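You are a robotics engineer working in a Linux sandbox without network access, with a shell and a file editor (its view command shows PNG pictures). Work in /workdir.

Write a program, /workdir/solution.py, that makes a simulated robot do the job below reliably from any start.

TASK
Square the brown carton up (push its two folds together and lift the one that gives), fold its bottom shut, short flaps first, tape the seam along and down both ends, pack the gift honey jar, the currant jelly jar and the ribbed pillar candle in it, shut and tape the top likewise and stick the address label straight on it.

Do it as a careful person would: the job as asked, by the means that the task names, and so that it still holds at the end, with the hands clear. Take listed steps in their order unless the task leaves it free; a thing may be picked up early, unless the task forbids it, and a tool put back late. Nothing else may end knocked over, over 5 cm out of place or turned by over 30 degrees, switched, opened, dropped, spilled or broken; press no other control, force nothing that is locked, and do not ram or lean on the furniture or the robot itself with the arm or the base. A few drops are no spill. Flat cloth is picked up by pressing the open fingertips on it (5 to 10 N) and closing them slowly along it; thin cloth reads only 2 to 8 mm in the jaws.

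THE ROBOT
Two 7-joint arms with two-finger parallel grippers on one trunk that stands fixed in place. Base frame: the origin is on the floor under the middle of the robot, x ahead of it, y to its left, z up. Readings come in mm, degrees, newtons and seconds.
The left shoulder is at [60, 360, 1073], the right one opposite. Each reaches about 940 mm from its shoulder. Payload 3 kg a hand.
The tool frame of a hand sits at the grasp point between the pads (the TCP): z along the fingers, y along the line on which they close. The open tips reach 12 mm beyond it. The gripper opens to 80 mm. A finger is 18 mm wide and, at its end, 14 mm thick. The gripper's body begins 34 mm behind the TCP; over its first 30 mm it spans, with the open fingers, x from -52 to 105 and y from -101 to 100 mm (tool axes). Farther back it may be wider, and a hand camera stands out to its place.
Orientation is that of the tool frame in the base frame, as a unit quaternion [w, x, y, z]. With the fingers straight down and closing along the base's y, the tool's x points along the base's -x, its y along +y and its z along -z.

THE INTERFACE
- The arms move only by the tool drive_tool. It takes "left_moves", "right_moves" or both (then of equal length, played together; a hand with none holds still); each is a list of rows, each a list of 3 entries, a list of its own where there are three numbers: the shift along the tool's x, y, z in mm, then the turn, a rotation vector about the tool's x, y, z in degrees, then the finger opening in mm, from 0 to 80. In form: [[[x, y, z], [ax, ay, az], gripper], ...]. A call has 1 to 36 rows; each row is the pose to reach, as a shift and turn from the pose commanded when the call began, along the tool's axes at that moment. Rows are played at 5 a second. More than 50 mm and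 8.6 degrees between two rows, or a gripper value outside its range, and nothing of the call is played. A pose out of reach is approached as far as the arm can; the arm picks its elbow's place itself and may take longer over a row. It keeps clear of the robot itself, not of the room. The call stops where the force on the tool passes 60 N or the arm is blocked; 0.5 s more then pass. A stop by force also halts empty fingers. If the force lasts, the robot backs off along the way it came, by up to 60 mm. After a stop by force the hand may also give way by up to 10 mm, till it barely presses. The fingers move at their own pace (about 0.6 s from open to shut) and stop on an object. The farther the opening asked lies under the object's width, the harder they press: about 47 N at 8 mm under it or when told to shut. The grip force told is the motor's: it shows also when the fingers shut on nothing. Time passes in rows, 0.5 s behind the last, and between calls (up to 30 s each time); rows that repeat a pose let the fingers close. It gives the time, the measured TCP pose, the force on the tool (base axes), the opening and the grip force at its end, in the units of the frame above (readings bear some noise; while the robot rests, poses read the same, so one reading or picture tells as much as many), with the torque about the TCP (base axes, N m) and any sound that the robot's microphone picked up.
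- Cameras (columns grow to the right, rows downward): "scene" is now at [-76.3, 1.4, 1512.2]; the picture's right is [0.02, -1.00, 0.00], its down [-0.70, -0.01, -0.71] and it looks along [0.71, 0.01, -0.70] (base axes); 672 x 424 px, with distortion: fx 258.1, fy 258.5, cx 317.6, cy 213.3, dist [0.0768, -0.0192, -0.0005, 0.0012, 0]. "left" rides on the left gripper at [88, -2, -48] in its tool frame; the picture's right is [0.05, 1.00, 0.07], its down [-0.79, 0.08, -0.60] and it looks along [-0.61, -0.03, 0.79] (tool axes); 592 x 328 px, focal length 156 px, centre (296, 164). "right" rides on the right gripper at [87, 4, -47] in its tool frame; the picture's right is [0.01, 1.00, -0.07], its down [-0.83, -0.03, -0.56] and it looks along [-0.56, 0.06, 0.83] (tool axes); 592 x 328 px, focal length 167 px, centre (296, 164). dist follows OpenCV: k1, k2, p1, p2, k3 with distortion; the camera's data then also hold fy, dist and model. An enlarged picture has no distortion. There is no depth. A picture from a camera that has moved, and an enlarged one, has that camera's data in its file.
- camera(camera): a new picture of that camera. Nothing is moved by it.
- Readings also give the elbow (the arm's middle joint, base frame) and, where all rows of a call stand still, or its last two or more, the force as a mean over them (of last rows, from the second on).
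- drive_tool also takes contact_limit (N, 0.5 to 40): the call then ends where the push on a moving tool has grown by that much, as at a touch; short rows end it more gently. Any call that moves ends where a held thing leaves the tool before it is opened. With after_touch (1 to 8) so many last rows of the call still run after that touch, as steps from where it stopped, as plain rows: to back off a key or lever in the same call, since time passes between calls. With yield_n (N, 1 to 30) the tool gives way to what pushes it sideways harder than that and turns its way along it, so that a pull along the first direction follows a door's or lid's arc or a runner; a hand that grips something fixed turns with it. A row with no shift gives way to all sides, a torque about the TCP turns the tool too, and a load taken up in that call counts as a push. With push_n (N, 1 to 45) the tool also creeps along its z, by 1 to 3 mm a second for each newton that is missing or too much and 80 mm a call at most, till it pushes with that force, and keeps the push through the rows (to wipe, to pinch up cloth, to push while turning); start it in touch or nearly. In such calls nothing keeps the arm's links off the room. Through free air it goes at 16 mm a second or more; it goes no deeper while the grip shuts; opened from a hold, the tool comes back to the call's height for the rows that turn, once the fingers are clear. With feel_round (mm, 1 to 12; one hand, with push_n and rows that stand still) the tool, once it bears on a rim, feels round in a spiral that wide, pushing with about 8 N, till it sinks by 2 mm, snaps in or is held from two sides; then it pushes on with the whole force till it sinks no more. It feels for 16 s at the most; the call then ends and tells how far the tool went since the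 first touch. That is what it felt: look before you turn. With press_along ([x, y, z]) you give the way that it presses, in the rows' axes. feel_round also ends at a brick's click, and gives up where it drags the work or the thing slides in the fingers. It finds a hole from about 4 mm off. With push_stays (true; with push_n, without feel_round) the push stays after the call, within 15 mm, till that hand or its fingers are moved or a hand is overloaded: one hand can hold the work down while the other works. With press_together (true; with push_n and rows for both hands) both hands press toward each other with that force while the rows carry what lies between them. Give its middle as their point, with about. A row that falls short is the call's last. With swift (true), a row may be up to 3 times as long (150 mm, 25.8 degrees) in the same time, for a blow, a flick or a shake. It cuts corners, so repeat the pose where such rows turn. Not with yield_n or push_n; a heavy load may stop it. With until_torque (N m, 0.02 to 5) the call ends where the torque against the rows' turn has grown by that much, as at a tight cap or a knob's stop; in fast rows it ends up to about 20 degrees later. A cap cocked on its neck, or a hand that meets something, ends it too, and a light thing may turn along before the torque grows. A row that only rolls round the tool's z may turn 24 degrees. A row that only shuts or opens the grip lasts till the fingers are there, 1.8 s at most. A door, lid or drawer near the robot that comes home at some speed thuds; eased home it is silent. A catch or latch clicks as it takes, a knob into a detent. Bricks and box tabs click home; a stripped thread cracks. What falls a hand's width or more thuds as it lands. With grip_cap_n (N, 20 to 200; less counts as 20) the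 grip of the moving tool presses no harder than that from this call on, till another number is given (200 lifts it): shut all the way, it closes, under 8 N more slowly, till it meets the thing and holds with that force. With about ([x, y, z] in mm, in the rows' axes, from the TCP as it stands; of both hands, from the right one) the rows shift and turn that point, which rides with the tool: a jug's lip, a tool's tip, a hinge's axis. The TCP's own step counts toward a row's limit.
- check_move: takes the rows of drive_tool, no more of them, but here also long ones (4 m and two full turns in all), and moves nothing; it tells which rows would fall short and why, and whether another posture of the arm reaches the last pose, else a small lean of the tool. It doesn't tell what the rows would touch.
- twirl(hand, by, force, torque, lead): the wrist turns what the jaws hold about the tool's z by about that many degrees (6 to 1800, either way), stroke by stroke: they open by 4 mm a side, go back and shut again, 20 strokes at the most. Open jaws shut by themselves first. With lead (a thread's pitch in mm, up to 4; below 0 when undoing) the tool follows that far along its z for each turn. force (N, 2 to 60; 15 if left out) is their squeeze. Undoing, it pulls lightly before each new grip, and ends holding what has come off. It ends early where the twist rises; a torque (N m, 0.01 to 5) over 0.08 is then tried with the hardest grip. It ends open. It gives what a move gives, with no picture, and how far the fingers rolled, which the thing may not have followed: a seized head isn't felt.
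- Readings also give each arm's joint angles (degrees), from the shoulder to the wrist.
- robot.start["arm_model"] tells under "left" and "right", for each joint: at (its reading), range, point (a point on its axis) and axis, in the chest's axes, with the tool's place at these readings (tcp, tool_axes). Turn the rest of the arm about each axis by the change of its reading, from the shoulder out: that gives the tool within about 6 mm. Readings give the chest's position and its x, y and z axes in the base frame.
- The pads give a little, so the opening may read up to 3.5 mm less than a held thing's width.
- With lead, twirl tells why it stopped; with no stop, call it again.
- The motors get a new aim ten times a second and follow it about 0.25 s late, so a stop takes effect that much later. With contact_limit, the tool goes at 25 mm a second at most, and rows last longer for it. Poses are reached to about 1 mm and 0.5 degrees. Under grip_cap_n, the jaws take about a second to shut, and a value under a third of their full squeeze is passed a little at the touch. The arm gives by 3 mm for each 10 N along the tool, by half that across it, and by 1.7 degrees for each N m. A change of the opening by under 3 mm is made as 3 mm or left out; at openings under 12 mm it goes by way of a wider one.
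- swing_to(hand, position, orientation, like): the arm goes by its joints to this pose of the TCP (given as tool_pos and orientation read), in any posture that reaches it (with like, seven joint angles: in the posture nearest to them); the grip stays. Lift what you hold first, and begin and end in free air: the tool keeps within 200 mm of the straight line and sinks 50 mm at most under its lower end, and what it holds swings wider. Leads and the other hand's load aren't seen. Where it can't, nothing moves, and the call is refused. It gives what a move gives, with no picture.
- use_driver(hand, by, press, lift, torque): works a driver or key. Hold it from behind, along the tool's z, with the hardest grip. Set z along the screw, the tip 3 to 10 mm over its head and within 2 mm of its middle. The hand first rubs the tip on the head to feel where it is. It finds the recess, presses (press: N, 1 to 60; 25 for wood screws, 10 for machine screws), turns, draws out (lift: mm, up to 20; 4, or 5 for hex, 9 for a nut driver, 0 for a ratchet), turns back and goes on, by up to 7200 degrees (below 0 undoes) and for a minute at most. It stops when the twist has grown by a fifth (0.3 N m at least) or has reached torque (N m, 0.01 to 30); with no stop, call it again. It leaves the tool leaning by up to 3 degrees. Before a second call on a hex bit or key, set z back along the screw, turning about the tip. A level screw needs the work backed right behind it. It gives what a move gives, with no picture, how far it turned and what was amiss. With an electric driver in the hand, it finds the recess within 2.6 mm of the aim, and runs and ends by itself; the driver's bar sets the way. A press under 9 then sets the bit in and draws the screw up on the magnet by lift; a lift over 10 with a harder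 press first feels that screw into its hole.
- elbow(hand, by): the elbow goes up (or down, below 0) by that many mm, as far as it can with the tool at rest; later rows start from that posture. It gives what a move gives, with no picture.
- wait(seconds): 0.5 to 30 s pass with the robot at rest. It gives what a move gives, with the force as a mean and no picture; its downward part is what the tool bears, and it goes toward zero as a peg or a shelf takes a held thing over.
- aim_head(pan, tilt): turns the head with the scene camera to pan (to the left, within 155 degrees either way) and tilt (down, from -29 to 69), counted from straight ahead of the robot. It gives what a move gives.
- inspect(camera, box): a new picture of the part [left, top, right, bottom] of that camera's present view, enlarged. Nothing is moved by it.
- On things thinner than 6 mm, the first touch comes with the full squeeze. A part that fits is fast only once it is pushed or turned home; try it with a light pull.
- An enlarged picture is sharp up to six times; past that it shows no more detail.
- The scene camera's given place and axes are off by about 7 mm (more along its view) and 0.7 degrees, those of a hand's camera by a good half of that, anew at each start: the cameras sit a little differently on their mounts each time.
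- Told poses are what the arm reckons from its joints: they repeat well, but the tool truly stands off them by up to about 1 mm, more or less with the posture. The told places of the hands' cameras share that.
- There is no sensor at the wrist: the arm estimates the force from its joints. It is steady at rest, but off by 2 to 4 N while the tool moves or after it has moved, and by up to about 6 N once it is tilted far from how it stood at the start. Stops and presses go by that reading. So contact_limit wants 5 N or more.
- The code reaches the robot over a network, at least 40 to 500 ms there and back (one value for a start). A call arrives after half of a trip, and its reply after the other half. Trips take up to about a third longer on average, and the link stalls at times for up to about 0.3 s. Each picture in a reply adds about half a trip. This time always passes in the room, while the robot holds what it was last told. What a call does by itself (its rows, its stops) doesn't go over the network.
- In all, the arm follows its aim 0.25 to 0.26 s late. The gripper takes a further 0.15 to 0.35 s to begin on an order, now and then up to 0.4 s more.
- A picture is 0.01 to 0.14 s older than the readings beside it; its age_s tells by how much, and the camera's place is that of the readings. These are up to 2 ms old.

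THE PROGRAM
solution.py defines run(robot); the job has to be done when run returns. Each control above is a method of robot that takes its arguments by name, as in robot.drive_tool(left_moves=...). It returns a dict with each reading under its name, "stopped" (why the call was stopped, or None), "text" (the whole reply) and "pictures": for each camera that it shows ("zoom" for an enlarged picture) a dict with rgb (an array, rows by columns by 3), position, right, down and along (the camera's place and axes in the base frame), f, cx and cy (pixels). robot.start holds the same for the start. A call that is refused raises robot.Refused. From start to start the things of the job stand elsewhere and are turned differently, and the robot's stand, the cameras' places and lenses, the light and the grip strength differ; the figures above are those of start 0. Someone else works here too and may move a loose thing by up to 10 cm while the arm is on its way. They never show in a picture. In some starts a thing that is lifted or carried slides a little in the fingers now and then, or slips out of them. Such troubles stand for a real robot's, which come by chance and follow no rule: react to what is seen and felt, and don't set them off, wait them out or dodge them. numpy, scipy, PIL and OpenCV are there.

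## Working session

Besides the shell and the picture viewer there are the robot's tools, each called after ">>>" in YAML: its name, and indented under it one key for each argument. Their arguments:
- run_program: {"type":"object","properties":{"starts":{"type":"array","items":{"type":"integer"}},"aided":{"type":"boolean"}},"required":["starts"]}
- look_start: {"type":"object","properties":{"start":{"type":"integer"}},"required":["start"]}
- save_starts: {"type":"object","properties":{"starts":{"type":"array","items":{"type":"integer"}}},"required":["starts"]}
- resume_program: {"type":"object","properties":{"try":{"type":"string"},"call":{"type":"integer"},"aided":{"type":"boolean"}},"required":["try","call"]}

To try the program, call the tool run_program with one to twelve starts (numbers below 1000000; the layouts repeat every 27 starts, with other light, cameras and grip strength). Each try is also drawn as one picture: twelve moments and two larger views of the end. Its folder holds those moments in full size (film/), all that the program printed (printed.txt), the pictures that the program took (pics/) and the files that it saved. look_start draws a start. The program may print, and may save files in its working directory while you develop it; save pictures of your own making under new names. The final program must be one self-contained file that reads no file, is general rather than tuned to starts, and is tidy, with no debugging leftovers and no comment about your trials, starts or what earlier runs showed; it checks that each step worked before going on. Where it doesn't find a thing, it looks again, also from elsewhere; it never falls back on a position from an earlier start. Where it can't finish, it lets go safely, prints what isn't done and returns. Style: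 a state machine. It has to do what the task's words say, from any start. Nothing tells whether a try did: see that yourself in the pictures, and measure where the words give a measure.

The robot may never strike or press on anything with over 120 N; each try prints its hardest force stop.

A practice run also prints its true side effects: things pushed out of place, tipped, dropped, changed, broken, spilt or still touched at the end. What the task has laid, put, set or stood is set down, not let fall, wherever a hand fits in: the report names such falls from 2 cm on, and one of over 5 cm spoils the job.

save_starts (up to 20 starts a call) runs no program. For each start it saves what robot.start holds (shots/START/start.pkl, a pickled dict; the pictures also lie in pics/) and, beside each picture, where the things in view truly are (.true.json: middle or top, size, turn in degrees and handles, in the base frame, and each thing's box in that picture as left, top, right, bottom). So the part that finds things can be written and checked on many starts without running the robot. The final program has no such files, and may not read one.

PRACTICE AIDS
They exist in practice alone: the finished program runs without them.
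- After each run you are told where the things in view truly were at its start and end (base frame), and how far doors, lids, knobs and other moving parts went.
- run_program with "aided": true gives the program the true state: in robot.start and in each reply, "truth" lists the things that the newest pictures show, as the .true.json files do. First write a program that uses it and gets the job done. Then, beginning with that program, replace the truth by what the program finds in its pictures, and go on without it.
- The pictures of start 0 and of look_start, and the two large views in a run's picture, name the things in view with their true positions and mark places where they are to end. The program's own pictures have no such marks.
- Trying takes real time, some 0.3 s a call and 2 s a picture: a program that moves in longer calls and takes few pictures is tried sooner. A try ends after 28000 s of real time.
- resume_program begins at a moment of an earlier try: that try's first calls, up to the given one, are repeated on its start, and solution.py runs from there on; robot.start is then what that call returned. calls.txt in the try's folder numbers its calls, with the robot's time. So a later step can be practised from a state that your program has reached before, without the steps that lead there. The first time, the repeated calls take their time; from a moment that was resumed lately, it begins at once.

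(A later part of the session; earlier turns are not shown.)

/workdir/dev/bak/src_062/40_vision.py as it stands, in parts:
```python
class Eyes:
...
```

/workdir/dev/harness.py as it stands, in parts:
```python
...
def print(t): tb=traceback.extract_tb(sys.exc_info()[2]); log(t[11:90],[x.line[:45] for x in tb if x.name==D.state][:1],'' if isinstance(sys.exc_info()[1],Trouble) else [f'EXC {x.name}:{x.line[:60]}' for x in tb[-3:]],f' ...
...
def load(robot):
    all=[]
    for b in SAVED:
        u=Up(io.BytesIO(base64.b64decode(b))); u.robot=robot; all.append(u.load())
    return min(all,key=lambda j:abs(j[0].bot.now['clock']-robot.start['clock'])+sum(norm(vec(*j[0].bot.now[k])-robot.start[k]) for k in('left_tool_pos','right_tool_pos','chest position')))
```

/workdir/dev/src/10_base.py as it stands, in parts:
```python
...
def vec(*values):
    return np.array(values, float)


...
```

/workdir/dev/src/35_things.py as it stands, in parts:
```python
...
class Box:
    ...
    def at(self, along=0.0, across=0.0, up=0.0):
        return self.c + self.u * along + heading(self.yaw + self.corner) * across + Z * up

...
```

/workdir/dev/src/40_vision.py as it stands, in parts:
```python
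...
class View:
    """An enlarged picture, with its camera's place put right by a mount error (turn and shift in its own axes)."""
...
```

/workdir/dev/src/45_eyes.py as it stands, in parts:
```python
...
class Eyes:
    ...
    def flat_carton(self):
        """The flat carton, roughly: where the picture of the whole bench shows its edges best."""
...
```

```bash
cd /workdir/dev; cat src/45_eyes.py; sed -n 249,294p src/60_job.py
```

```text
# ---------------------------------------------------------------- finding things

BENCH, BENCH_HALF = vec(720, -170, 0), (270, 720)
TABLE_TOP = 32.0
MOUNT_DOUBT = vec(0.7, 0.7, 0.7, 6, 6, 9)
LOOKOUTS = {"left": vec(520, 150, 400), "right": vec(520, -330, 400)}


class Eyes:
    """Finds the things of the job. Each finder raises Trouble where it does not see its thing."""

    def __init__(self, bot):
        self.bot = bot
        self.camera = "scene"
        self.lenses = dict(bot.now["pictures"])
        self.mounts = {camera: np.zeros(6) for camera in self.lenses}
        self.held_at = {hand: bot.pose(hand) for hand in HANDS}
        self.table = 750.0
        self.fit = 0.0

    def look(self, middle, half, camera=None, height=0.0):
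        """An enlarged picture of the room around a point."""
        camera = camera or self.camera
        corners = middle + np.array(list(product((-1, 1), repeat=3))) * (*np.broadcast_to(half, 2), height)
        if camera in HANDS:
            now, then = self.bot.pose(camera), self.held_at[camera]
            corners = then.p + (corners - now.p) @ now.R @ then.R.T
        lens = View(self.lenses[camera], self.mounts[camera])
        pixels = np.clip(lens.pixel(corners), 0, lens.size)
        extent = lens.size * np.clip(((np.ptp(pixels, axis=0) + 8) / lens.size).max(), 1 / 6, 1)
        low = np.clip((pixels.min(0) + pixels.max(0) - extent) / 2, 0, lens.size - extent)
        reply = self.bot.call("inspect", camera=camera, box=[int(edge) for edge in (*low, *(low + extent))])
        return View(reply["pictures"]["zoom"], self.mounts[camera])

    def seek(self, hand, finder, *arguments):
        """Runs a finder with the head camera and, where that fails, with the camera of a hand held over the table."""
        with suppress(Trouble):
            return finder(*arguments)
        self.bot.go(hand, replace(PARKED[hand], p=LOOKOUTS[hand] + Z * self.table), hold=2)
        self.camera = hand
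        try:
            return finder(*arguments)
        finally:
            self.camera = "scene"
            self.bot.go(hand, PARKED[hand])

    def overview(self):
        return self.look(BENCH + Z * self.table, BENCH_HALF)

    def sight_fingers(self, camera, hand):
        pose = self.bot.pose(hand)
        view = self.look(pose.p, 100 if camera == "scene" else (12, 55), camera, 15)
        return [(view.picture, *seen) for seen in finger_pixels(view, pose, 45 if camera == "scene" else 8)]

    def calibrate(self, camera, sightings):
        """Finds how a camera truly sits, from where it saw fingers. Tells how many of the sightings agree."""
        def misses(mount):
            views = [View(picture, mount) for picture, _, _ in sightings]
            return np.reshape([(view.pixel(point) - pixel) * norm(point - view.eye) / view.focal
                               for view, (_, point, pixel) in zip(views, sightings)], (-1, 2))

        def faults(mount, trust):
            return np.r_[(misses(mount) * trust[:, None]).ravel() / 0.6, mount / MOUNT_DOUBT]

        mount = np.zeros(6)
        for leeway in (40, 20, 10, 5, 3, 3):
            trust = 1 / (1 + (misses(mount) ** 2).sum(1) / leeway ** 2)
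            mount = least_squares(faults, mount, args=[trust]).x
        self.mounts[camera] = mount
        return int((trust > 0.5).sum())

    def arm_balls(self):
        return np.vstack([self.bot.arms[hand].balls(self.bot.joints(hand)) for hand in HANDS])

    def flat_carton(self):
        """The flat carton, roughly: where the picture of the whole bench shows its edges best."""
        def tried(yaw):
            parts = lying_slabs(Box(middle, yaw, 2))
            score = support(view, edge_marks(parts), parts, NO_BALLS, shifts)
            return score.max(), Box(middle + shifts[score.argmax()], yaw, 2)

        view, middle, shifts = self.overview(), BENCH + Z * self.table, grid(np.zeros(3), (200, 500), 7).reshape(-1, 3)
        score, box = max(map(tried, range(-159, -20, 3)), key=lambda found: found[0])
        require(score > 0.55, "the flat carton is not to be seen")
        return box

    def fitted(self, view, shape, guesses, doubt):
        """The figures of the carton that fit best: near one of the guesses or, if clearly better, farther off."""
        balls = self.arm_balls()
        fits = [(*fit_slabs(view, shape, guess, doubt, balls), 0.04) for guess in guesses]
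        if len(fits) > 1 or fits[0][1] < 0.5:
            fits += [(*fit_slabs(view, shape, search_slabs(view, shape, guess, balls), doubt, balls), 0)
                     for guess in guesses]
        figures, self.fit, _ = max(fits, key=lambda found: found[1] + found[2])
        require(self.fit > 0.33, "the carton is not to be seen as it should be")
        return figures

    def lying_carton(self, guess, doubt=(10, 10, 2, 0.1), other_corners=()):
        def box(figures):
            return Box(vec(*figures[:2], self.table), *figures[2:])

        rise = sin(guess.corner)
        view = self.look(guess.at(80 * cos(guess.corner), 0, 80 * rise), (190, 215), height=50 * rise)
        guesses = [(*guess.c[:2], guess.yaw, corner) for corner in (guess.corner, *other_corners)]
        return box(self.fitted(view, lambda figures: lying_slabs(box(figures)), guesses, doubt))

    def upright_carton(self, guess, likely):
        """The carton and the angles of its upper flaps, which are expected near one of the likely sets."""
        def box(figures):
            return Box(vec(*figures[:2], guess.c[2]), *figures[2:4])

        lower = UPRIGHT if guess.c[2] > self.table + 100 else SHUT
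        corner, doubts = guess.corner, (2, 8, 8, 8, 8)
        if min(map(min, likely)) > 80:
            corner, doubts = np.clip(corner, 88.7, 91.3), (0.7, 0.5, 0.5, 3, 3)
        view = self.look(guess.at(up=20 - 20 * cos(lower[0])), (150, 200), height=100)
        figures = self.fitted(view, lambda figures: slabs(box(figures), figures[4:], lower),
                              [(*guess.c[:2], guess.yaw, corner, *flaps) for flaps in likely], (9, 9, 2.5, *doubts))
        return box(figures), figures[4:]

    def is_shut(self, box):
        """Whether the right long flap, which faces the camera, shows at no open angle."""
        view, balls, no_shift = self.look(box.at(up=LID), 170), self.arm_balls(), np.zeros((1, 3))
        shapes = [slabs(box, (90, 90, 90, angle), SHUT) for angle in range(-84, 67, 3)]
        return all(support(view, edge_marks(parts[RIGHT_FLAP])[:, FREE_EDGES], parts, balls, no_shift)[0] < 0.65
                   for parts in shapes)

    def seam_is_taped(self, box):
        view = self.look(box.at(up=LID), 140, height=30)
        return shows_tape(view, box, [(along, LID) for along in range(-100, 101, 10)])

    def end_is_taped(self, box, end, camera):
        view = self.look(box.at(end * HALF_LENGTH, 0, 20), 70, camera, 40)
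        return shows_tape(view, box, [(end * HALF_LENGTH, LID - down) for down in range(12, 29, 2)])

    def table_edge(self, flat):
        """The table's front edge, as a Box on it whose u points over the table."""
        def change(edge, height):
            line = edge.at(up=height) + np.arange(-450, 450, 10)[:, None] * edge.v
            colour = view.colour(line + depths[:, None, None] * edge.u)
            return contrast(np.median(colour[:-3] - colour[3:], 1), 0, 0.15)

        view, depths, edges = self.overview(), np.arange(0, -230, -2.0), []
        for yaw in np.arange(-20, 20.1, 0.5):
            edge = Box(flat.at(80) - X * 70, yaw)
            score = change(edge, 0) + change(edge, -TABLE_TOP)
            edges.append((score.max(), Box(edge.at(depths[score.argmax()] - 3), yaw)))
        score, edge = max(edges, key=lambda found: found[0])
        require(score > 0.4, "the table's edge is not to be seen")
        return edge

    def label(self):
        """The address label on its feeder: a light oblong of its size with a dark surround."""
        view, points = self.overview(), grid(BENCH + vec(60, 0, self.table + LABEL_HEIGHT), BENCH_HALF, 2)
        for level in np.arange(4.0, 5.3, 0.2):
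            for rough in light_oblongs(view, points, level, 2):
                if lightness_beside(view, rough, -5) > 1.7 * lightness_beside(view, rough, 10):
                    if label := self.label_near(rough):
                        return label
        raise Trouble("the address label is not to be seen")

    def label_near(self, rough, camera=None):
        """The label, if it lies flat near a place."""
        view = self.look(rough.c, 90, camera)
        paper = np.percentile(np.exp(view.colour(grid(rough.c, 30, 2)).min(-1)), 75)
        level = math.log((paper + lightness_beside(view, rough, 10)) / 2)
        return next(light_oblongs(view, grid(rough.c, 85, 0.5), level, 0.5), None)

    def gun(self, edge):
        """The tape gun; u runs from the handle to the roller. Overturned, it is mirrored: its corner is -90."""
        view, places = self.overview(), self.gun_places(edge, GUN_RED[2])
        rough = self.gun_in(view, places)
        with suppress(Trouble):
            return self.gun_close(self.look(rough.at(-35, 0, 40), 140), rough)
        return self.gun_in(view, places, 0.7)

    def gun_on_edge(self, edge):
        match = partial(match_gun, least=0.4, marks_of=edgewise_marks, point=EDGEWISE_TOP)
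        view, places = self.overview(), self.gun_places(edge, EDGEWISE_TOP[2])
        places = places[(vividness(view.colour(places)) > 0.5) & view.shows(places)]
        rough = match(view, places, range(0, 360, 5), (90, -90))
        return match(self.look(rough.at(-60, 0, 50), 160), grid(rough.at(*EDGEWISE_TOP), 24, 2).reshape(-1, 3),
                     rough.yaw + np.arange(-10, 11), [rough.corner])

    def gun_places(self, edge, height):
        places = grid(BENCH + vec(50, -290, self.table + height), (320, 450), 5)
        return places[(places - edge.c) @ edge.u > 0]

    def gun_near(self, gun, camera):
        view = self.look(gun.at(-35, 0, 40), 200, camera)
        return self.gun_close(view, self.gun_in(view, grid(gun.at(*GUN_RED), 180, 5)))

    def gun_in(self, view, places, least=0.15):
        places = places[is_red(view.colour(places)) & view.shows(places)]
        return match_gun(view, places, range(0, 360, 4), (90, -90), least)

    def gun_close(self, view, rough):
        places = grid(rough.at(*GUN_RED), 12, 0.8).reshape(-1, 3)
        return match_gun(view, places, rough.yaw + np.arange(-7, 7.1, 0.5), [rough.corner], 0.5)

    def string_ball(self, middle):
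        """The ball of string, by its round outline and pale brown colour."""
        view = self.look(middle + Z * 35, (230, 340), height=35)
        places, sight = grid(middle + Z * 30, (230, 400), 2).reshape(-1, 3), unit(middle - view.eye)
        rim = ring(range(0, 360, 10)) @ axes(sight, x=Z).T
        colour = view.colour(places[:, None] + rim[::4] * 0.7 * BALL_RADIUS)
        brown = (np.abs(colour @ vec(1, 0, -1) - 0.5) < 0.33) & (colour[..., 0] > np.median(colour[..., 0]))
        places = places[(brown.mean(1) > 0.75) & view.shows(places)]
        require(len(places), "the ball of string is not to be seen")
        score = support(view, np.stack([rim * BALL_RADIUS, np.cross(sight, rim)]), NO_SLABS, NO_BALLS, places)
        require(score.max() > 0.55, "the ball of string is not to be seen")
        return places[score.argmax()]

    def likenesses(self, view, good, middle, half, least):
        """Where things with this good's top stand, within half of a middle that lies on the same level."""
        def tops(around, half, step, least):
            return round_tops(view, grid(around, half, step), good.radius, COLOURED[good], least)

        return [tops(top, 2, 0.5, 0)[0] - Z * good.top for top in tops(middle + Z * good.top, half, 1.5, least)]

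    def good(self, good, middle, half):
        """Where a good stands, within half of a middle."""
        view = self.look(middle + Z * 35, np.maximum(half, 120), height=35)
        for place in self.likenesses(view, good, middle, half, 0.48):
            if has_neck(view, place + Z * good.top) != (good is CANDLE):
                return place
        raise Trouble(f"the {good.name} is not to be seen")

    def good_near(self, good, middle, half, others, camera=None):
        """Where a good stands that was last at middle; others are the places of the other goods."""
        view = self.look(middle + Z * good.top, max(100, half - 25), camera)
        for place in self.likenesses(view, good, middle, 18, 0.3) or self.likenesses(view, good, middle, half, 0.48):
            if all(norm(place - other) > 38 for other in others):
                return place
        raise Trouble(f"the {good.name} is not to be seen where it was")

    def dropped_good(self, good, place, others):
        """A good that may stand or lie near a place: its middle, and the way to its top (the yellower end)."""
        def tried(axis):
            middle = place + Z * (good.top / 2 if axis[2] else good.body)
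            shifts = view.onto(spots, middle[2]) - middle
            marks = good_outline(good, middle, axis, view.eye - shifts.mean(0))
            score = support(view, marks, NO_SLABS, NO_BALLS, shifts)
            return score.max(), middle + shifts[score.argmax()], axis

        view, spots = self.look(place, 190), grid(place + Z * 32, 180, 1.5).reshape(-1, 3)
        balls = np.array([[*other + Z * 35, 38] for other in others]).reshape(-1, 4)
        spots = spots[~hidden(spots, view.eye, NO_SLABS, balls)]
        spots = spots[COLOURED[good](view.colour(spots[:, None] + ring(range(0, 360, 30)) * 20)).mean(1) > 0.15]
        require(len(spots), f"the {good.name} is not to be seen")
        score, middle, axis = max(map(tried, [Z, *ring(range(0, 360, 5))]), key=lambda found: found[0])
        require(score > 0.63, f"the {good.name} is not to be seen, standing or lying")
        girdle = middle + ring(range(-60, 61, 10)) @ axes(axis, x=view.eye - middle).T * good.radius
        ends = view.colour(girdle + np.outer((-0.4, 0.4), axis * good.top)[:, None])
        bottom, top = np.median(np.where(COLOURED[good](ends), hue(ends), -1), 1)
        return middle, -axis if bottom > top and not axis[2] else axis

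    def bare_places(self, view, edge, start, goods):
        """Places with only table or goods all round: no other thing there, nor the table's end, crosses the grain."""
        step = 3
        across = (start - edge.c) @ edge.v + np.arange(0, 800, step)
        points = edge.c + np.arange(6, 330, step)[:, None, None] * edge.u + across[:, None] * edge.v
        colour = ndimage.uniform_filter1d(view.colour(points), 3, 0)
        change = np.roll(colour, 1, 1) - np.roll(colour, -1, 1)
        marked = np.linalg.norm(change, axis=2) > 0.17
        balls = np.array([[*place + Z * up, 36] for place in goods for up in (5, 35, 65)])
        marked &= ~hidden(points.reshape(-1, 3), view.eye, NO_SLABS, balls).reshape(marked.shape)
        marks, _ = ndimage.label(marked, np.ones((3, 3)))
        bare = (~marked | (np.bincount(marks.ravel())[marks] < 12)) & view.shows(points)
        ends = np.linalg.norm(np.median(change * view.shows(points)[..., None], 0), axis=1)
        bare[:, 330 // step + np.argmax(ends[330 // step:-1]):] = False
        free = ndimage.distance_transform_edt(np.pad(bare, 1))[1:-1, 1:-1] * step > 42
        return points[::4, ::4][free[::4, ::4]]
    def prepare(self):
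        """Shows the fingers to the cameras, to learn how these sit."""
        bot, eyes, sightings = self.bot, self.eyes, []
        for pair in bot.begin([showing_script(20 * (self.visits["prepare"] - 1))])["show"]:
            bot.both([pair], hold=2)
            sightings += eyes.sight_fingers("scene", "left") + eyes.sight_fingers("scene", "right")
        require(eyes.calibrate("scene", sightings) >= 8, "the head camera does not make out the fingers")
        for hand in HANDS:
            eyes.calibrate(hand, eyes.sight_fingers(hand, hand))
        bot.park()
        return "feel_table"

    def feel_table(self):
        bot, eyes = self.bot, self.eyes
        over = Pose(eyes.seek("right", eyes.flat_carton).at(80, 0, 70), axes(-Z, y=heading(70)), 80)
        bot.both(bot.begin([{"down": rights([over.up(110), over])}])["down"], hold=2)
        require(bot.touch("right", -Z * 100), "the table is not felt")
        bot.bear("right", 12)
        eyes.table = bot.pose("right").p[2] - FINGER_END - FLAT_HEIGHT
        bot.floor = eyes.table + 60
        bot.shift("right", Z * 120)
        bot.park()
        return "survey"

    def survey(self):
        """Finds all things, and what has to be moved before the carton can be opened."""
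        eyes = self.eyes
        self.flat = eyes.seek("right", lambda: eyes.lying_carton(eyes.flat_carton()))
        self.label = eyes.seek("left", eyes.label)
        edge = eyes.seek("right", eyes.table_edge, self.flat)
        gun, ball = eyes.seek("right", eyes.gun, edge), None
        with suppress(Trouble):
            ball = eyes.string_ball(vec(BENCH[0], self.label.c[1] + 150, eyes.table))
        self.layout = Layout(edge, self.label, gun, ball)
        self.find_goods()
        self.opening = next((opening for opening in islice(self.layout.openings(self.flat), 25)
                             if self.bot.can_follow([opening.nudge or square_script(self.flat, opening.lying)])), None)
        require(self.opening, "there is no room to open the carton")
        self.needed = np.vstack([self.opening.balls, self.layout.work_balls])
        self.in_way = [good for good, place in self.goods.items() if room(self.needed, goods_posts([place]))[0] < 12]
        return "clear_way" if self.in_way else "nudge" if self.opening.nudge else "square"

    def clear_way(self):
        self.move_aside(min(self.in_way, key=lambda good: stretch("left", self.goods[good])))
        return "survey"
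```

```bash
cd /workdir/dev; cat src/58_room.py; ls ../runs/133_start49 ../runs/133_start49/pics | head -80; cat sv.py; cat rp.py
```

```text
# ---------------------------------------------------------------- room on the table

SHOULDERS = {"left": vec(60, 360), "right": vec(60, -360)}
HANDIEST, WORK_YAW, LYING_YAW = vec(670, -150), -26.0, -63.0
NUDGES = list(product((LEFT, FAR), (0, 30, -30, 60, -60), (30, 60, 90, 120)))
SLIDES = list(product(range(-120, 121, 40), range(-120, 201, 40), (-20, 0, 15, 30)))


def stretch(hand, point):
    return norm(point[:2] - SHOULDERS[hand])


def outreach(hand, point, more=0):
    """The turn that leans a hand back toward its shoulder, so that it gets to a far point."""
    inward = heading(azimuth(SHOULDERS[hand] - point[:2]))
    return turn(np.cross(Z, inward), np.interp(stretch(hand, point), [740, 850], [0, 30]) + more)


def hand_balls(script):
    """Balls that cover the hands all through a script."""
    balls = []
    for pose in filter(None, (pose for part in script.values() for pair in part for pose in pair)):
        hand = np.vstack([HAND_BALLS, [[0, side * (pose.gap / 2 + 7), 2, 10] for side in (-1, 1)]])
        balls.append(np.c_[pose.p + hand[:, :3] @ pose.R.T, hand[:, 3]])
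    return np.vstack(balls)


def card_balls(*shapes):
    return np.pad(edge_marks(np.vstack(shapes))[0][::5], ((0, 0), (0, 1)))


def room(balls, posts):
    """How far balls stay from each of some upright posts (x, y, top, radius)."""
    beside = np.linalg.norm(balls[:, None, :2] - posts[:, :2], axis=2) - posts[:, 3]
    above = balls[:, None, 2] - posts[:, 2]
    return (np.where(above > 0, np.hypot(np.maximum(beside, 0), above), beside) - balls[:, 3:]).min(0)


def goods_posts(places):
    return np.array([[*place + Z * 70, 27] for place in places]).reshape(-1, 4)


@dataclass
class Opening:
    """How the flat carton is to be opened: the nudge due first, where it is to lie, and the room this takes."""
    nudge: dict | None
    lying: Box
    balls: np.ndarray


class Layout:
    """Finds room for the work between the table's edge, the label's feeder, the tape gun and the string."""

    def __init__(self, edge, label, gun, ball):
        self.edge = edge
        feeder = [[*label.at(along, across), 22] for along in (-14, 26, 66) for across in (-40, 0, 40)]
        feeder += [[*label.at(-38, across), 20] for across in (-20, 20)]
        parts = ((37, 8, 56), (105, -35, 25), (139, -54, 14), (-40, -18, 18), (-90, -18, 16), (-140, -18, 16))
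        self.fixtures = np.array(feeder + [[*gun.at(along, across, 54), radius] for along, across, radius in parts])
        if ball is not None:
            self.fixtures = np.vstack([self.fixtures, [*ball + Z * 30, BALL_RADIUS]])
        self.spot, self.work_balls = self._work_spot()

    def inside(self, point):
        return (point - self.edge.c) @ self.edge.u

    def _work_spot(self):
        """Where the carton is to stand, and balls for all that comes low over the table there."""
        high, low = (Box(vec(*HANDIEST, self.edge.c[2] + up), WORK_YAW) for up in (ON_FLAPS, ON_BOTTOM))
        shut = card_balls(slabs(low, SHUT, SHUT))
        work = np.vstack([shut, card_balls(slabs(low, (-42, 0, -100, -120), SHUT)), [*low.at(170, 0, 20), 35],
                          hand_balls(flip_script(high, low, (16, 0), 0)), hand_balls(spread_script(low, low, True)),
                          hand_balls(long_flaps_script(low, (0, 0, -55, -70), (1, 1), 0))])

        def cost(shift):
            moved = vec(*shift, 0, 0)
            c = low.c + moved[:3]
            faults = (4 - room(work + moved, self.fixtures).min(), 22 - room(shut + moved, self.fixtures).min(),
                      stretch("left", c) - 822, stretch("right", c) - 665, (122 - self.inside(c)) / 2)
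            return norm(moved * (1.5, 1, 0, 0)) + 5 * np.maximum(faults, 0).sum()

        shift = vec(*min(product(range(-40, 41, 10), range(-110, 41, 10)), key=cost), 0, 0)
        return low.at(up=-ON_BOTTOM) + shift[:3], work + shift

    def _lying_places(self, flat):
        """Places where the carton may come to lie as it is opened, each with its cost."""
        if stretch("left", flat.at(-110)) < 785 and stretch("right", flat.at(282)) < 810:
            for shift in product((0, 35, -35, 70, -70), (0, 40, -40, 80, -80)):
                c = flat.c + vec(*shift, 0)
                if c[0] > 590 and c[1] > -300 and stretch("right", c) < 675 and self.inside(c) > 90:
                    yield norm(shift) / 70 + ((flat.yaw - LYING_YAW) / 35) ** 2, Box(c, LYING_YAW)

    def openings(self, flat):
        """Ways to open the flat carton that keep clear of the fixtures and begin differently, the easiest first."""
        once = list(self._nudges(flat))
        twice = [(cost + more, first + second) for cost, first in once for more, second in self._nudges(first[0][1])]
        ways = [(cost + more, steps, lying) for cost, steps in [(0, []), *once, *twice, *self._slides(flat)]
                for more, lying in self._lying_places(steps[-1][1] if steps else flat)]
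        least = np.minimum(room(card_balls(lying_slabs(flat)), self.fixtures) - 6, 8)
        offered = set()
        for _, steps, lying in sorted(ways, key=lambda way: way[0]):
            if steps and steps[0][0] in offered:
                continue
            rests = [end for _, end in steps] or [flat]
            cards = card_balls(*map(lying_slabs, rests + [lying, replace(lying, corner=141)]))
            if (room(cards, self.fixtures) > least).all():
                scripts = [make_script() for make_script, _ in steps] + [square_script(rests[-1], lying)]
                hands = np.vstack([hand_balls(script) for script in scripts])
                if room(hands, self.fixtures).min() > 6:
                    offered.update(make_script for make_script, _ in steps[:1])
                    yield Opening(scripts[0] if steps else None, lying, np.vstack([cards, hands]))

    def _nudges(self, flat):
        """Pushes on an edge, each as its cost and one step: a maker of its script, and where the carton ends."""
        for wall, offset, travel in NUDGES:
            end = nudged(flat, wall, offset, travel)
            if self.inside(end.at(80)) > 85 and self._can_nudge(flat, wall, offset):
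                yield 1 + (travel + abs(offset)) / 200, [(partial(nudge_script, flat, wall, offset, travel), end)]

    def _slides(self, flat):
        """The same for slides. They depend on friction, and so cost more."""
        for x, y, angle in SLIDES:
            middle, yaw = flat.at(80) + vec(x, y, 0), flat.yaw + angle
            end = Box(middle - heading(yaw) * 80, yaw, flat.corner)
            if self.inside(middle) > 85:
                yield 4 + math.hypot(x, y) / 200 + abs(angle) / 60, [(partial(slide_script, flat, end), end)]

    def _can_nudge(self, flat, wall, offset):
        point = flat_edge(flat, wall, offset)
        return stretch("right", point) < 890 and room(np.array([[*point, 20]]), self.fixtures).min() > 0
../runs/133_start49:
calls.txt
film
film.png
joints.txt
log.txt
pics
printed.txt
solution.py
st_0000_prepare.pkl
st_0016_feel_table.pkl
st_0020_feel_table.pkl
st_0024_feel_table.pkl
st_0028_end.pkl
trace.txt

../runs/133_start49/pics:
000_left.json
000_left.png
000_right.json
000_right.png
000_scene.json
000_scene.png
005_zoom.json
005_zoom.png
006_zoom.json
006_zoom.png
008_zoom.json
008_zoom.png
009_zoom.json
009_zoom.png
012_zoom.json
012_zoom.png
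013_zoom.json
013_zoom.png
014_zoom.json
014_zoom.png
015_zoom.json
015_zoom.png
020_zoom.json
020_zoom.png
025_zoom.json
025_zoom.png
030_zoom.json
030_zoom.png
035_scene.json
035_scene.png
036_zoom.json
036_zoom.png
"""offline eyes on survey.pkl"""
from off import *
import off,os
class SBot:
    def __init__(s,f):
        s.S=S=pickle.load(open(f,'rb')); n=int(f.split('start')[-1].split('/')[0]); s.n=n; s.T=S['truth']
        s.now={'pictures':{k:S['scene'] for k in('scene','left','right')}}; s.arms=bot.arms; s.mode=None
    def joints(s,h): return vec(-15,-34,0,117,0,97,-15)
    def pose(s,h):
        e=s.S['hands'][(*HANDS,'t').index(h)]; s.last=e[4]; return Pose(e[1],e[2],e[3])
    def call(s,name,camera,box):
        if s.mode=='hand': return {'pictures':{'zoom':s.last}}
        P=s.S['scene']; k=672/(box[2]-box[0]); Q=dict(P,f=P['f']*k,cx=(P['cx']-box[0])*k,cy=(P['cy']-box[1])*k); out=np.zeros((424,672,3),np.uint8)
        for t in [P]+s.S['tiles']:
            r=Q['f']/t['f']; M=np.array([[r,0,Q['cx']-.5-r*(t['cx']-.5)],[0,r,Q['cy']-.5-r*(t['cy']-.5)]]); im=cv2.GaussianBlur(t['rgb'],(0,0),.45/r) if r<.8 else t['rgb']
            cv2.warpAffine(im,M,(672,424),out,borderMode=cv2.BORDER_TRANSPARENT)
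        Q['rgb']=out; s.pic=Q; return {'pictures':{'zoom':Q}}
def eyes_of(f):
    b=SBot(f); e=Eyes(b); b.mode='hand'; b.agree=e.calibrate('scene',sum((e.sight_fingers('scene',h) for h in(*HANDS,'t')),[])); b.mode=None; e.table=b.S['hands'][2][1][2]-12-13.2; return b,e
FILES=sorted(glob.glob('/workdir/runs/*/survey.pkl'),key=lambda f:int(f.split('start')[-1].split('/')[0])%27)
def draw(view,parts=None,pts=None,balls=np.zeros((0,4))):
    im=view.picture['rgb'].copy()
    if parts is not None:
        pts=np.einsum("mek,skx->esmx",EDGE_MARKS,parts).reshape(2,-1,3)[0]; pts=pts[~hidden(pts,view.eye,parts,balls)]
    for u,v in view.pixel(np.array(pts)): cv2.circle(im,(int(u*8),int(v*8)),8,(0,255,255),-1,cv2.LINE_AA,3)
    return im
def show(ims,c=2,w=672):
    ims=[cv2.resize(i,(w,w*424//672),interpolation=cv2.INTER_AREA) for i in ims]; ims+=[ims[0]*0]*(-len(ims)%c)
    cv2.imwrite('/tmp/m.png',np.vstack([np.hstack(ims[i:i+c]) for i in range(0,len(ims),c)])[:,:,::-1])
np.set_printoptions(precision=1)
"""replay of recorded finder calls"""
from sv import *
def mkview(P):
    v=View(dict(P,rgb=cv2.imdecode(P['rgb'],1)),np.zeros(6)); v.axes=P['axes']; v.eye=P['eye']; return v
def unplain(x):
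    if isinstance(x,tuple) and len(x) and isinstance(x[0],str): return mkview(x[1]) if x[0]=='V' else Box(*x[1:]) if x[0]=='B' else next(g for g in GOODS if g.name==x[1])
    return x
class Rec:
    def __init__(s,f):
        s.f=f; d=pickle.load(open(f,'rb')); s.name=d['name']; s.args=[unplain(x) for x in d['args']]; s.views=[mkview(v) for v in d['views']]; s.T=d['truth']; s.balls=d['balls']
        s.e=e=Eyes.__new__(Eyes); e.table=d['table']; e.arm_balls=lambda:s.balls; s.view=next((x for x in s.args if isinstance(x,View)),None) or s.views[0]; s.tag=f.split('runs/')[1].replace('_start','/').replace('see_','')[:-4]
    def __call__(s,*a):
        it=iter(s.views+s.views[-1:]*50); s.e.look=lambda *a,**k:next(it)
        try: return getattr(s.e,s.name)(*(a or s.args))
        except Trouble: return None
def recs(pat): return [Rec(f) for f in sorted(glob.glob('/workdir/runs/'+pat+'*.pkl'))]
```

View /workdir/runs/133_start49/pics/020_zoom.png

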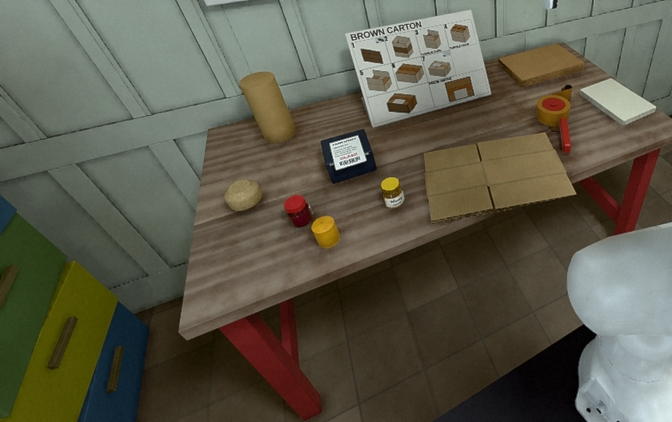

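```bash
cd /workdir/dev; cat > t49.py <<'E'
import json
from sv import *
from PIL import Image
def one(view,table):
    e=Eyes.__new__(Eyes); e.table=table; e.look=lambda *a,**k:view
    try: return e.flat_carton()
    except Trouble: return None
f='/workdir/runs/133_start49/pics/020_zoom'; P=json.load(open(f+'.json')); P['rgb']=np.array(Image.open(f+'.png'))[...,:3]
v=View(P,vec(0.3,-0.1,0.0,-6.8,1.2,9.3))
for t in (750,740,730):
    b=one(v,t); print(t,b, b and b.at(80))
E
python t49.py; sed -n 243,353p src/40_vision.py; ls ../shots
```

```text
750 Box(c=array([ 919., -103.,  750.]), yaw=-102, corner=2) [ 902.4 -181.3  750. ]
740 Box(c=array([ 625., -334.,  740.]), yaw=-108, corner=2) [ 600.3 -410.1  740. ]
730 Box(c=array([ 632., -341.,  730.]), yaw=-108, corner=2) [ 607.3 -417.1  730. ]
def slabs(box, upper, lower):
    """Walls and flaps of an upright carton, each as a corner and three edges; upper and lower are flap angles."""
    parts = []
    for wall, up, down in zip(WALLS, upper, lower):
        half, rim = (LONG_HINGE[0], SHORT_HINGE[1]) if wall[0] else (SHORT_HINGE[0], LONG_HINGE[1])
        panels = (0, -2 * rim, half, 1), (up, FLAP - 1, half - 3, 1), (down, FLAP - 1, half - 3, -1)
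        for angle, length, width, mirror in panels:
            spots = ((0, 0, -width), (length, 0, -width), (0, 0, width), (0, CARD, -width))
            corner, *ends = ((box.on_flap(wall, angle, *spot) - box.c) * vec(1, 1, mirror) for spot in spots)
            parts.append([box.c + corner, *(end - corner for end in ends)])
    return np.array(parts)


def lying_slabs(box):
    """The same of a carton that lies on a long wall, whose middle is box.c."""
    tube = Box(heading(box.corner) * LONG_HINGE[0] + Y * CARD, 0, box.corner)
    parts = slabs(tube, [0] * 4, [0] * 4) @ np.array([box.u, Z, -box.v])
    parts[:, 0] += box.c
    return parts


CORNERS = list(product((0, 1), repeat=2))
EDGE_MARKS = np.array([[(1, t, end, face), (0, 1, 0, 0)] for t in np.linspace(0.08, 0.92, 7) for end, face in CORNERS] +
                      [[(1, end, t, face), (0, 0, 1, 0)] for t in np.linspace(0.05, 0.95, 10) for end, face in CORNERS])
FREE_EDGES = EDGE_MARKS[:, 0, 1] > 0.3
RIGHT_FLAP = slice(10, 11)
NO_SLABS, NO_BALLS = np.zeros((0, 4, 3)), np.zeros((0, 4))


def edge_marks(parts):
    """Points on the edges of slabs, and the directions of those edges."""
    return np.einsum("mek,skx->esmx", EDGE_MARKS, parts).reshape(2, -1, 3)


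def hidden(points, eye, parts, balls):
    """Which points lie behind slabs or balls."""
    sight = eye - points
    sight /= np.linalg.norm(sight, axis=1, keepdims=True)
    to_slab = np.linalg.inv(parts[:, 1:])
    start, way = (points - parts[:, :1]) @ to_slab, sight @ to_slab + 1e-12
    low, high = -start / way, (1 - start) / way
    inside = np.maximum(low, high).min(2) - np.maximum(np.minimum(low, high).max(2), 0)
    aside = np.linalg.norm(np.cross(balls[:, None, :3] - points, sight), axis=2)
    before = (eye - balls[:, :3]) @ sight.T > balls[:, 3:]
    return (inside > 0.3).any(0) | (before & (aside < balls[:, 3:])).any(0)


def fit_slabs(view, shape, guess, doubt, balls):
    """The figures near guess for which the edges of shape(figures) lie on those of the picture, and how well."""
    random, span = np.random.default_rng(0), np.arange(-70, 70.1, 0.5)
    figures, spread = vec(*guess), np.diag(doubt) ** 2
    for blur in (5, 2.5, 1.2, 0.6):
        points, along = edge_marks(shape(figures))
        shown = ~hidden(points, view.eye, shape(figures), balls) & view.shows(points)
        if shown.sum() < 60:
            return figures, 0.0
        pixels = view.pixel(points[shown])
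        along = view.pixel(points[shown] + 0.01 * along[shown]) - pixels
        along /= np.linalg.norm(along, axis=1, keepdims=True)
        normal = along[:, ::-1] * (1, -1)
        lines = pixels[:, None] + span[:, None] * normal[:, None]
        colours = np.mean([view.at_pixels(lines + along[:, None] * off) for off in (-3, 0, 3)], 0)
        edge = contrast(np.roll(colours, 2, 1), np.roll(colours, -2, 1), 0.15)
        edge[:, :3] = edge[:, -3:] = 0
        edge = np.sqrt(edge) * (edge == ndimage.maximum_filter1d(edge, 3, 1))
        fading = -0.5 * (np.arange(-6 * blur // 1, 6 * blur + 1) / (2 * blur)) ** 2
        near_edge = np.exp(ndimage.grey_dilation(np.log(edge + 1e-3), structure=fading[None]))
        varied = np.array([edge_marks(shape(figures + 0.1 * step))[0][shown] for step in np.eye(len(figures))])
        slopes = ((view.pixel(varied) - pixels) * normal).sum(2) / 0.1
        start = figures
        for _ in range(4):
            tries = random.multivariate_normal(figures, spread, 1500)
            columns = np.clip(np.rint(2 * (tries - start) @ slopes).astype(int) + len(span) // 2, 0, len(span) - 1)
            score = near_edge[np.arange(len(pixels)), columns].mean(1)
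            best = tries[np.argsort(0.001 * (((tries - guess) / doubt) ** 2).sum(1) - score)[:60]]
            figures, spread = best[:20].mean(0), 1.3 * np.cov(best.T) + np.diag(doubt) ** 2 * (0.01 * blur) ** 2
    return figures, float(score.max())


def support(view, marks, parts, balls, shifts):
    """How well edge marks lie on edges of the picture, after each of some shifts; those behind parts do not count."""
    points, along = marks[:, ~hidden(marks[0], view.eye, parts, balls)]
    x, y = (view.pixel(points + 0.01 * along) - view.pixel(points)).T
    ways = np.rint(np.degrees(np.arctan2(y, x)) / 15).astype(int) % 12
    pixels = np.clip(view.pixel(points + shifts[:, None]), 0, view.size - 1).astype(int)
    return view.edges[ways, pixels[..., 1], pixels[..., 0]].sum(1) / max(len(marks[0]) / 5, len(points))


def good_outline(good, middle, axis, eye):
    """Edge marks of a good whose top is toward axis, as an eye sees it: its sides, one end and half of the other."""
    sight = eye - middle
    front = unit(sight - axis * (sight @ axis))
    side, half = np.cross(axis, front), good.top / 2
    marks = [(middle + axis * along * half + side * way * (good.body if along < 0.4 else good.radius), axis)
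             for along in np.linspace(-0.85, 0.85, 11) for way in (-1, 1)]
    for end, radius in (-half, good.body - 1), (half, good.radius):
        marks += [(middle + axis * end + (side * cos(angle) + front * sin(angle)) * radius,
                   front * cos(angle) - side * sin(angle))
                  for angle in range(10, 360 if end * sight @ axis > 0 else 180, 20)]
    return np.array(marks).transpose(1, 0, 2)


def search_slabs(view, shape, guess, balls):
    """Rough figures for fit_slabs, with the first three (place and yaw) sought far from guess."""
    def tried(yaw):
        parts = shape((*guess[:2], yaw, *guess[3:]))
        score = support(view, edge_marks(parts), parts, balls, shifts)
        return score.max(), (*(guess[:2] + shifts[score.argmax(), :2]), yaw, *guess[3:])

    shifts = grid(np.zeros(3), 126, 7).reshape(-1, 3)
    return max(map(tried, guess[2] + np.arange(-80, 81, 4)))[1]
0
1
10
11
111
12
13
139
14
15
16
167
17
18
19
195
2
223
27
270014
27011
2708
3
4
5
540015
54012
5409
55
6
7
8
81013
8110
83
9
```

```bash
cd /workdir/dev; sed -n 1,120p src/40_vision.py; ls -d ../runs/*/see_002*_gun_*.pkl | sed 's/.*start//; s/\/.*//' | sort -n | uniq | wc -l; cat aid.py | head -60
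```

```text
# ---------------------------------------------------------------- pictures

class View:
    """An enlarged picture, with its camera's place put right by a mount error (turn and shift in its own axes)."""

    def __init__(self, picture, mount):
        told = np.column_stack([picture["right"], picture["down"], picture["along"]])
        self.picture, self.size = picture, vec(*picture["rgb"].shape[1::-1])
        self.axes = told @ Rotation.from_rotvec(mount[:3], degrees=True).as_matrix()
        self.eye = vec(*picture["position"]) + told @ mount[3:]
        self.focal, self.centre = picture["f"], vec(picture["cx"] - 0.5, picture["cy"] - 0.5)

    @cached_property
    def logs(self):
        """Logarithms of the colours: their differences do not depend on the light."""
        return np.log(cv2.GaussianBlur(np.float32(self.picture["rgb"]), (0, 0), 0.7) + 10)

    @cached_property
    def edges(self):
        """For each of twelve directions of a line, how near each pixel lies to an edge that runs that way."""
        def slope(angle):
            return np.linalg.norm(right * cos(angle) + down * sin(angle), axis=2, keepdims=True)

        down, right = np.gradient(cv2.GaussianBlur(self.logs, (0, 0), 0.8), axis=(0, 1))
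        edges = [contrast(np.maximum(slope(angle + 90) - 3 * slope(angle), 0), 0, 0.03) for angle in range(0, 180, 15)]
        return ndimage.gaussian_filter(ndimage.maximum_filter(ndimage.uniform_filter(edges, (1, 3, 3)), (1, 5, 5)),
                                       (0, 1.5, 1.5))

    def pixel(self, points):
        seen = (points - self.eye) @ self.axes
        return seen[..., :2] / np.maximum(seen[..., 2:], 1) * self.focal + self.centre

    def shows(self, points):
        pixels = self.pixel(points)
        return ((pixels > 1) & (pixels < self.size - 2)).all(-1)

    def at_pixels(self, pixels):
        where, planes = [pixels[..., 1], pixels[..., 0]], np.moveaxis(self.logs, -1, 0)
        return np.stack([ndimage.map_coordinates(plane, where, order=1, mode="nearest") for plane in planes], -1)

    def colour(self, points):
        return self.at_pixels(self.pixel(points))

    def onto(self, points, height):
        """Moves points along their lines of sight to this height."""
        sight = points - self.eye
        return self.eye + sight * (height - self.eye[2]) / sight[..., 2:]


def grid(middle, half, step):
    """Level points around a middle, as an array of rows (x) by columns (y)."""
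    x, y = (np.arange(-h, h + step / 2, step) for h in np.broadcast_to(half, 2))
    return middle + x[:, None, None] * X + y[None, :, None] * Y


def ring(angles):
    return np.array([heading(angle) for angle in angles])


def contrast(a, b, faint=0.08):
    """How clearly two colours differ, from 0 to 1."""
    step = np.linalg.norm(a - b, axis=-1) ** 2
    return step / (step + faint ** 2)


def hue(colour):
    """From 0 for red to 1 for yellow; not a number where the colour is pale."""
    r, g, b = np.moveaxis(np.exp(colour), -1, 0)
    return (g - b) / np.where(r > 1.9 * np.minimum(g, b), np.maximum(r - b, 1), np.nan)


def is_red(colour):
    return hue(colour) < 0.3


def is_not_red(colour):
    return ~is_red(colour)


def is_yellow(colour):
    return hue(colour) > 0.5


def is_orange(colour):
    return hue(colour) > 0.3


def is_pale(colour):
    return np.isnan(hue(colour))


def vividness(colour):
    return np.clip((colour[..., 0] - colour[..., 2] - 0.6) / 0.9, 0, 1)


GLARE = math.log(240)
COLOURED = {HONEY: is_yellow, JELLY: is_red, CANDLE: is_yellow}


def broad(mask, radius):
    """The parts of a mask that a disc of this radius fits into."""
    disc = cv2.getStructuringElement(cv2.MORPH_ELLIPSE, (2 * round(radius) + 1,) * 2)
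    return cv2.morphologyEx(np.uint8(mask), cv2.MORPH_OPEN, disc)


def patches(mask, points, least):
    """The points of each connected patch of a mask, the largest first."""
    labels, count = ndimage.label(mask)
    sizes = np.bincount(labels.ravel())
    return [points[labels == i] for i in sorted(range(1, count + 1), key=lambda i: -sizes[i]) if sizes[i] >= least]


def rectangle(points):
    """Middle, direction, length and width of the least rectangle around level points."""
    (x, y), (a, b), angle = cv2.minAreaRect(np.float32(points[:, :2]))
    return vec(x, y, points[0, 2]), wrap(angle if a > b else angle + 90, 180), max(a, b), min(a, b)


12
def true_upright(guess,flaps,bottom):
    T=D.truth; th=corner_truth()
    if 'brown carton inside' in T: c=T['brown carton inside']; p=vec(*c['top'])
    else: c=T['brown carton']; p=min((vec(*c['centre'])+k*81.5*heading(c['yaw']+90) for k in(1,-1)),key=lambda q:norm(q-guess.c))
    p=p+heading(c['yaw'])*163*cos(th)/2; p[2]=guess.c[2]
    names=[f'brown carton {w} {"bottom" if bottom else "top"} flap' for w in(('left','right','back','front') if bottom else('left','right','front','back'))]
    return Box(p,guess.yaw+wrap(c['yaw']-guess.yaw,180),th if bottom else 180-th),vec(*[T[n]['now'] if n in T else np.nan for n in names]),T['brown carton']['tilt']
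def cmp(name,s,a,r):
    T=D.truth
    if name=='lying_carton':
        c=T['brown carton inside']; t=Box(Box(vec(*c['top']),c['yaw']).at(0,42,-83),c['yaw'],corner_truth())
        return f'{fmt(t.c[:2])},{t.yaw:.0f},{t.corner:.0f}'+(f' e {fmt(r.c-t.c)},{r.yaw-t.yaw:.0f},{r.corner-t.corner:.0f}' if r else ''),None
    if name=='upright_carton':
        a=(a[0],a[1][0]); t,f,tilt=true_upright(a[0],a[1],a[0].c[2]>s.table+100); bad=not r or norm(r[0].c-t.c)>7 or abs(r[0].yaw-t.yaw)>3 or np.nanmax(np.r_[0,abs(r[1]-f)])>12
        return f'{fmt(t.c[:2])},{t.yaw:.0f},{t.corner:.0f} [{fmt(f)}]'+(f' tilt {tilt}' if 3<abs(tilt)<177 else '')+(f' e {fmt((r[0].c-t.c)[:2])},{r[0].yaw-t.yaw:.0f},{r[0].corner-t.corner:.0f} [{fmt(np.where(np.isnan(f),r[1],r[1]-f))}]' if r else ''),bad and not 10<abs(tilt)<170 and (t,np.where(np.isnan(f),a[1],f))
    if name[:4]=='good':
        a=(0,*a)
        t=next(t for k,t in T.items() if a[1].name in k); p=vec(*t['centre'][:2],a[2][2])
        return f'{a[1].name[:3]} '+(f'e {fmt((r-p)[:2])}' if r is not None else str(t['centre'])+str(t['tilt'])),None
    t=T['address label' if name=='label' else 'red tape gun']
    return f'e {fmt((r.c-t["centre"])[:2])},{wrap(r.yaw-t["yaw"],90):.0f}',None
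_fit=fit_slabs
def fit_slabs(*a):
    r=_fit(*a); D.fit=r[1]; return r
_look=Eyes.look
def look(s,*a,**k):
    v=_look(s,*a,**k); D.views.append(v); return v
Eyes.look=look; D.views=[]; D.fit=0
def packv(v): return dict(v.picture,rgb=cv2.imencode('.png',v.picture['rgb'])[1],axes=v.axes,eye=v.eye)
def plain(x): return ('V',packv(x)) if isinstance(x,View) else ('B',x.c,x.yaw,x.corner) if isinstance(x,Box) else ('G',x.name) if isinstance(x,Good) else x
def watch(name):
    f=getattr(Eyes,name)
    def g(s,*a,**k):
        D.views=[]; r=err=sub=None; D.fit=0
        try: r=f(s,*a,**k)
        except Trouble as e: err=e
        try: txt,sub=cmp(name,s,a,r)
        except Exception as e: b=r[0] if isinstance(r,tuple) else r; txt=f'? {fmt(b.c[:2])},{b.yaw:.0f},{b.corner:.0f}' if isinstance(b,Box) else '?'; txt+=f' [{fmt(r[1])}]' if isinstance(r,tuple) else ''
        small=' e ' in ' '+txt and name!='upright_carton' and max(abs(float(x)) for x in txt.split('e ')[-1].split(',')[:4])<(9 if name=='good_near' else 5) and not (name[0:2]=='ly' and r.corner>9)
        if not small and not (name=='gun' and r): log(f'   {name[:4]} {txt}'+(f' fit {D.fit:.2f}' if D.fit else '')+(' FAIL' if err else '')+(f' BAD@{D.n}' if sub else ''))
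        pickle.dump(dict(name=name,args=[plain(x) for x in a],views=[packv(v) for v in D.views],table=s.table,balls=s.arm_balls(),truth=D.truth),open(f'see_{D.n:04d}_{name}_{a[0].name[:3] if name[:4]=="good" else ""}.pkl','wb'))
        if err: raise err
        return r
    setattr(Eyes,name,g)
for _n in('lying_carton','upright_carton','label','gun','good','good_near'): watch(_n)
_cal=Eyes.calibrate
def calibrate(s,cam,si):
    r=_cal(s,cam,si); log('   cal',cam,r,len(si),fmt(s.mounts[cam],1)); return r
Eyes.calibrate=calibrate
def watch2(name):
    f=getattr(Eyes,name)
    def g(s,*a,**k):
        D.views=[]; r=f(s,*a,**k)
        if D.state=='check_label' and r: log(f'   label on lid {fmt(turn(Z,-a[0].yaw)@(r.c-a[0].c))} turn {wrap(r.yaw-a[0].yaw,180):.1f}')
        if name!='label_near' or D.state[-5:]=='label': pickle.dump(dict(name=name,args=[plain(x) for x in a],views=[packv(v) for v in D.views],table=s.table,balls=s.arm_balls(),truth=D.truth),open(f'see_{D.n:04d}_{name}_.pkl','wb'))
        return r
    setattr(Eyes,name,g)
for _n in('is_shut','seam_is_taped','end_is_taped','label_near'): watch2(_n)
_fg=Eyes.dropped_good
def dropped_good(s,good,*a):
```

```bash
cd /workdir/dev; cat b.py; grep -n "STOP\|stop" harness.py | head; sed -n 60,100p aid.py; ls ../runs/*/pics/020_zoom.png | wc -l; df -h /workdir | tail -1; du -sh ../runs
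```

```text
#!/usr/bin/env python3
"""b.py [-r run state] [-s stop] [-v st1,st2(=2)] [-n (no aid)] : build the dev solution.py"""
import sys,glob,base64,os,py_compile
a=sys.argv[1:]; saved=[]; first=''; stop=''; verb={}; aid=True
while a:
    if a[0]=='-r':
        rn,_,sn=a[1].partition('/'); d=glob.glob('/workdir/runs/%03d_*%s'%(int(rn),sn and 'start'+sn))[0]; f=sorted(glob.glob(f'{d}/st_*{a[2]}.pkl' if not a[2].isdigit() else f'{d}/st_{int(a[2]):04d}_*.pkl'))[-1]
        saved.append(base64.b64encode(open(f,'rb').read()).decode()); print('resume',os.path.basename(d),'call',int(os.path.basename(f).split('_')[1])); a=a[3:]
    elif a[0]=='-s': stop=a[1]; a=a[2:]
    elif a[0]=='-v': verb={x.split('=')[0]:int((x+'=1').split('=')[1]) for x in a[1].split(',')}; a=a[2:]
    elif a[0]=='-f': first=a[1]; a=a[2:]
    elif a[0]=='-n': aid=False; a=a[1:]
src=''.join(open(f).read() for f in sorted(glob.glob('/workdir/dev/src/*.py')))+open('/workdir/dev/harness.py').read()
if aid: src+=open('/workdir/dev/aid.py').read()
if os.path.exists('/workdir/dev/x.py'): src+=open('/workdir/dev/x.py').read()
open('/workdir/solution.py','w').write(src+f'SAVED={saved!r}; STOP_AT={stop!r}; START={first!r}; VERBOSE={verb!r}\n'); py_compile.compile('/workdir/solution.py',doraise=True)
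from lint import lint
print(lint(open('/workdir/solution.py').read()) or 'ok')
16:    _tr.write(f"{D.n} {o.get('clock',0):.0f}s {name[:4]} "+'>'.join(x.name for x in st if x.filename==st[-1].filename)[-32:]+' '+''.join(re.findall(r'\["([a-z ]+)"\]',' '.join(x.line or '' for x in st[-3:]))[-1:])+' |'+' |'.join(f" {h[0]}{'*' if h+'_moves' in k or k.get('hand')==h else ''} {fmt(o[h+'_tool_pos'])} F{fmt(o[h+'_force'])} T{fmt(o[h+'_torque'],1)} g{o[h+'_finger_gap']:.1f}/{o[h+'_grasp_force']:.0f}" for h in HANDS if h+'_force' in o).replace('-0,','0,').replace('-0 ','0 ').replace('-0.0','0').replace('0.0','0')+' | '+' '.join(l[:200] for l in o.get('text','').split('\n') if name=='drive_tool' and not l.startswith(('left_','right_','left j','right j','clock','chest','head p')) and 'as much' not in l)+(' TOUCH' if 'as much' in (o.get('stopped') or '') else ' STOP' if o.get('stopped') else '')+'\n'); _tr.flush()
22:    if o.get('stopped') and (D.verbose or 'as much as' not in o['stopped']): extra.append('TOUCH' if 'as much as' in o['stopped'] else 'STOP '+o['stopped'][10:85])
56:        while state not in('end',STOP_AT):
def dropped_good(s,good,*a):
    r=None
    try: r=_fg(s,good,*a); return r
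    finally: log('   dropped',r and (fmt(r[0]),'up' if r[1][2] else round(azimuth(r[1]))),[(fmt(x['centre']),x['tilt']) for k,x in D.truth.items() if good.name in k])
Eyes.dropped_good=dropped_good
109
/dev/vda        252G   16G   66G  20% /
15G	../runs
```

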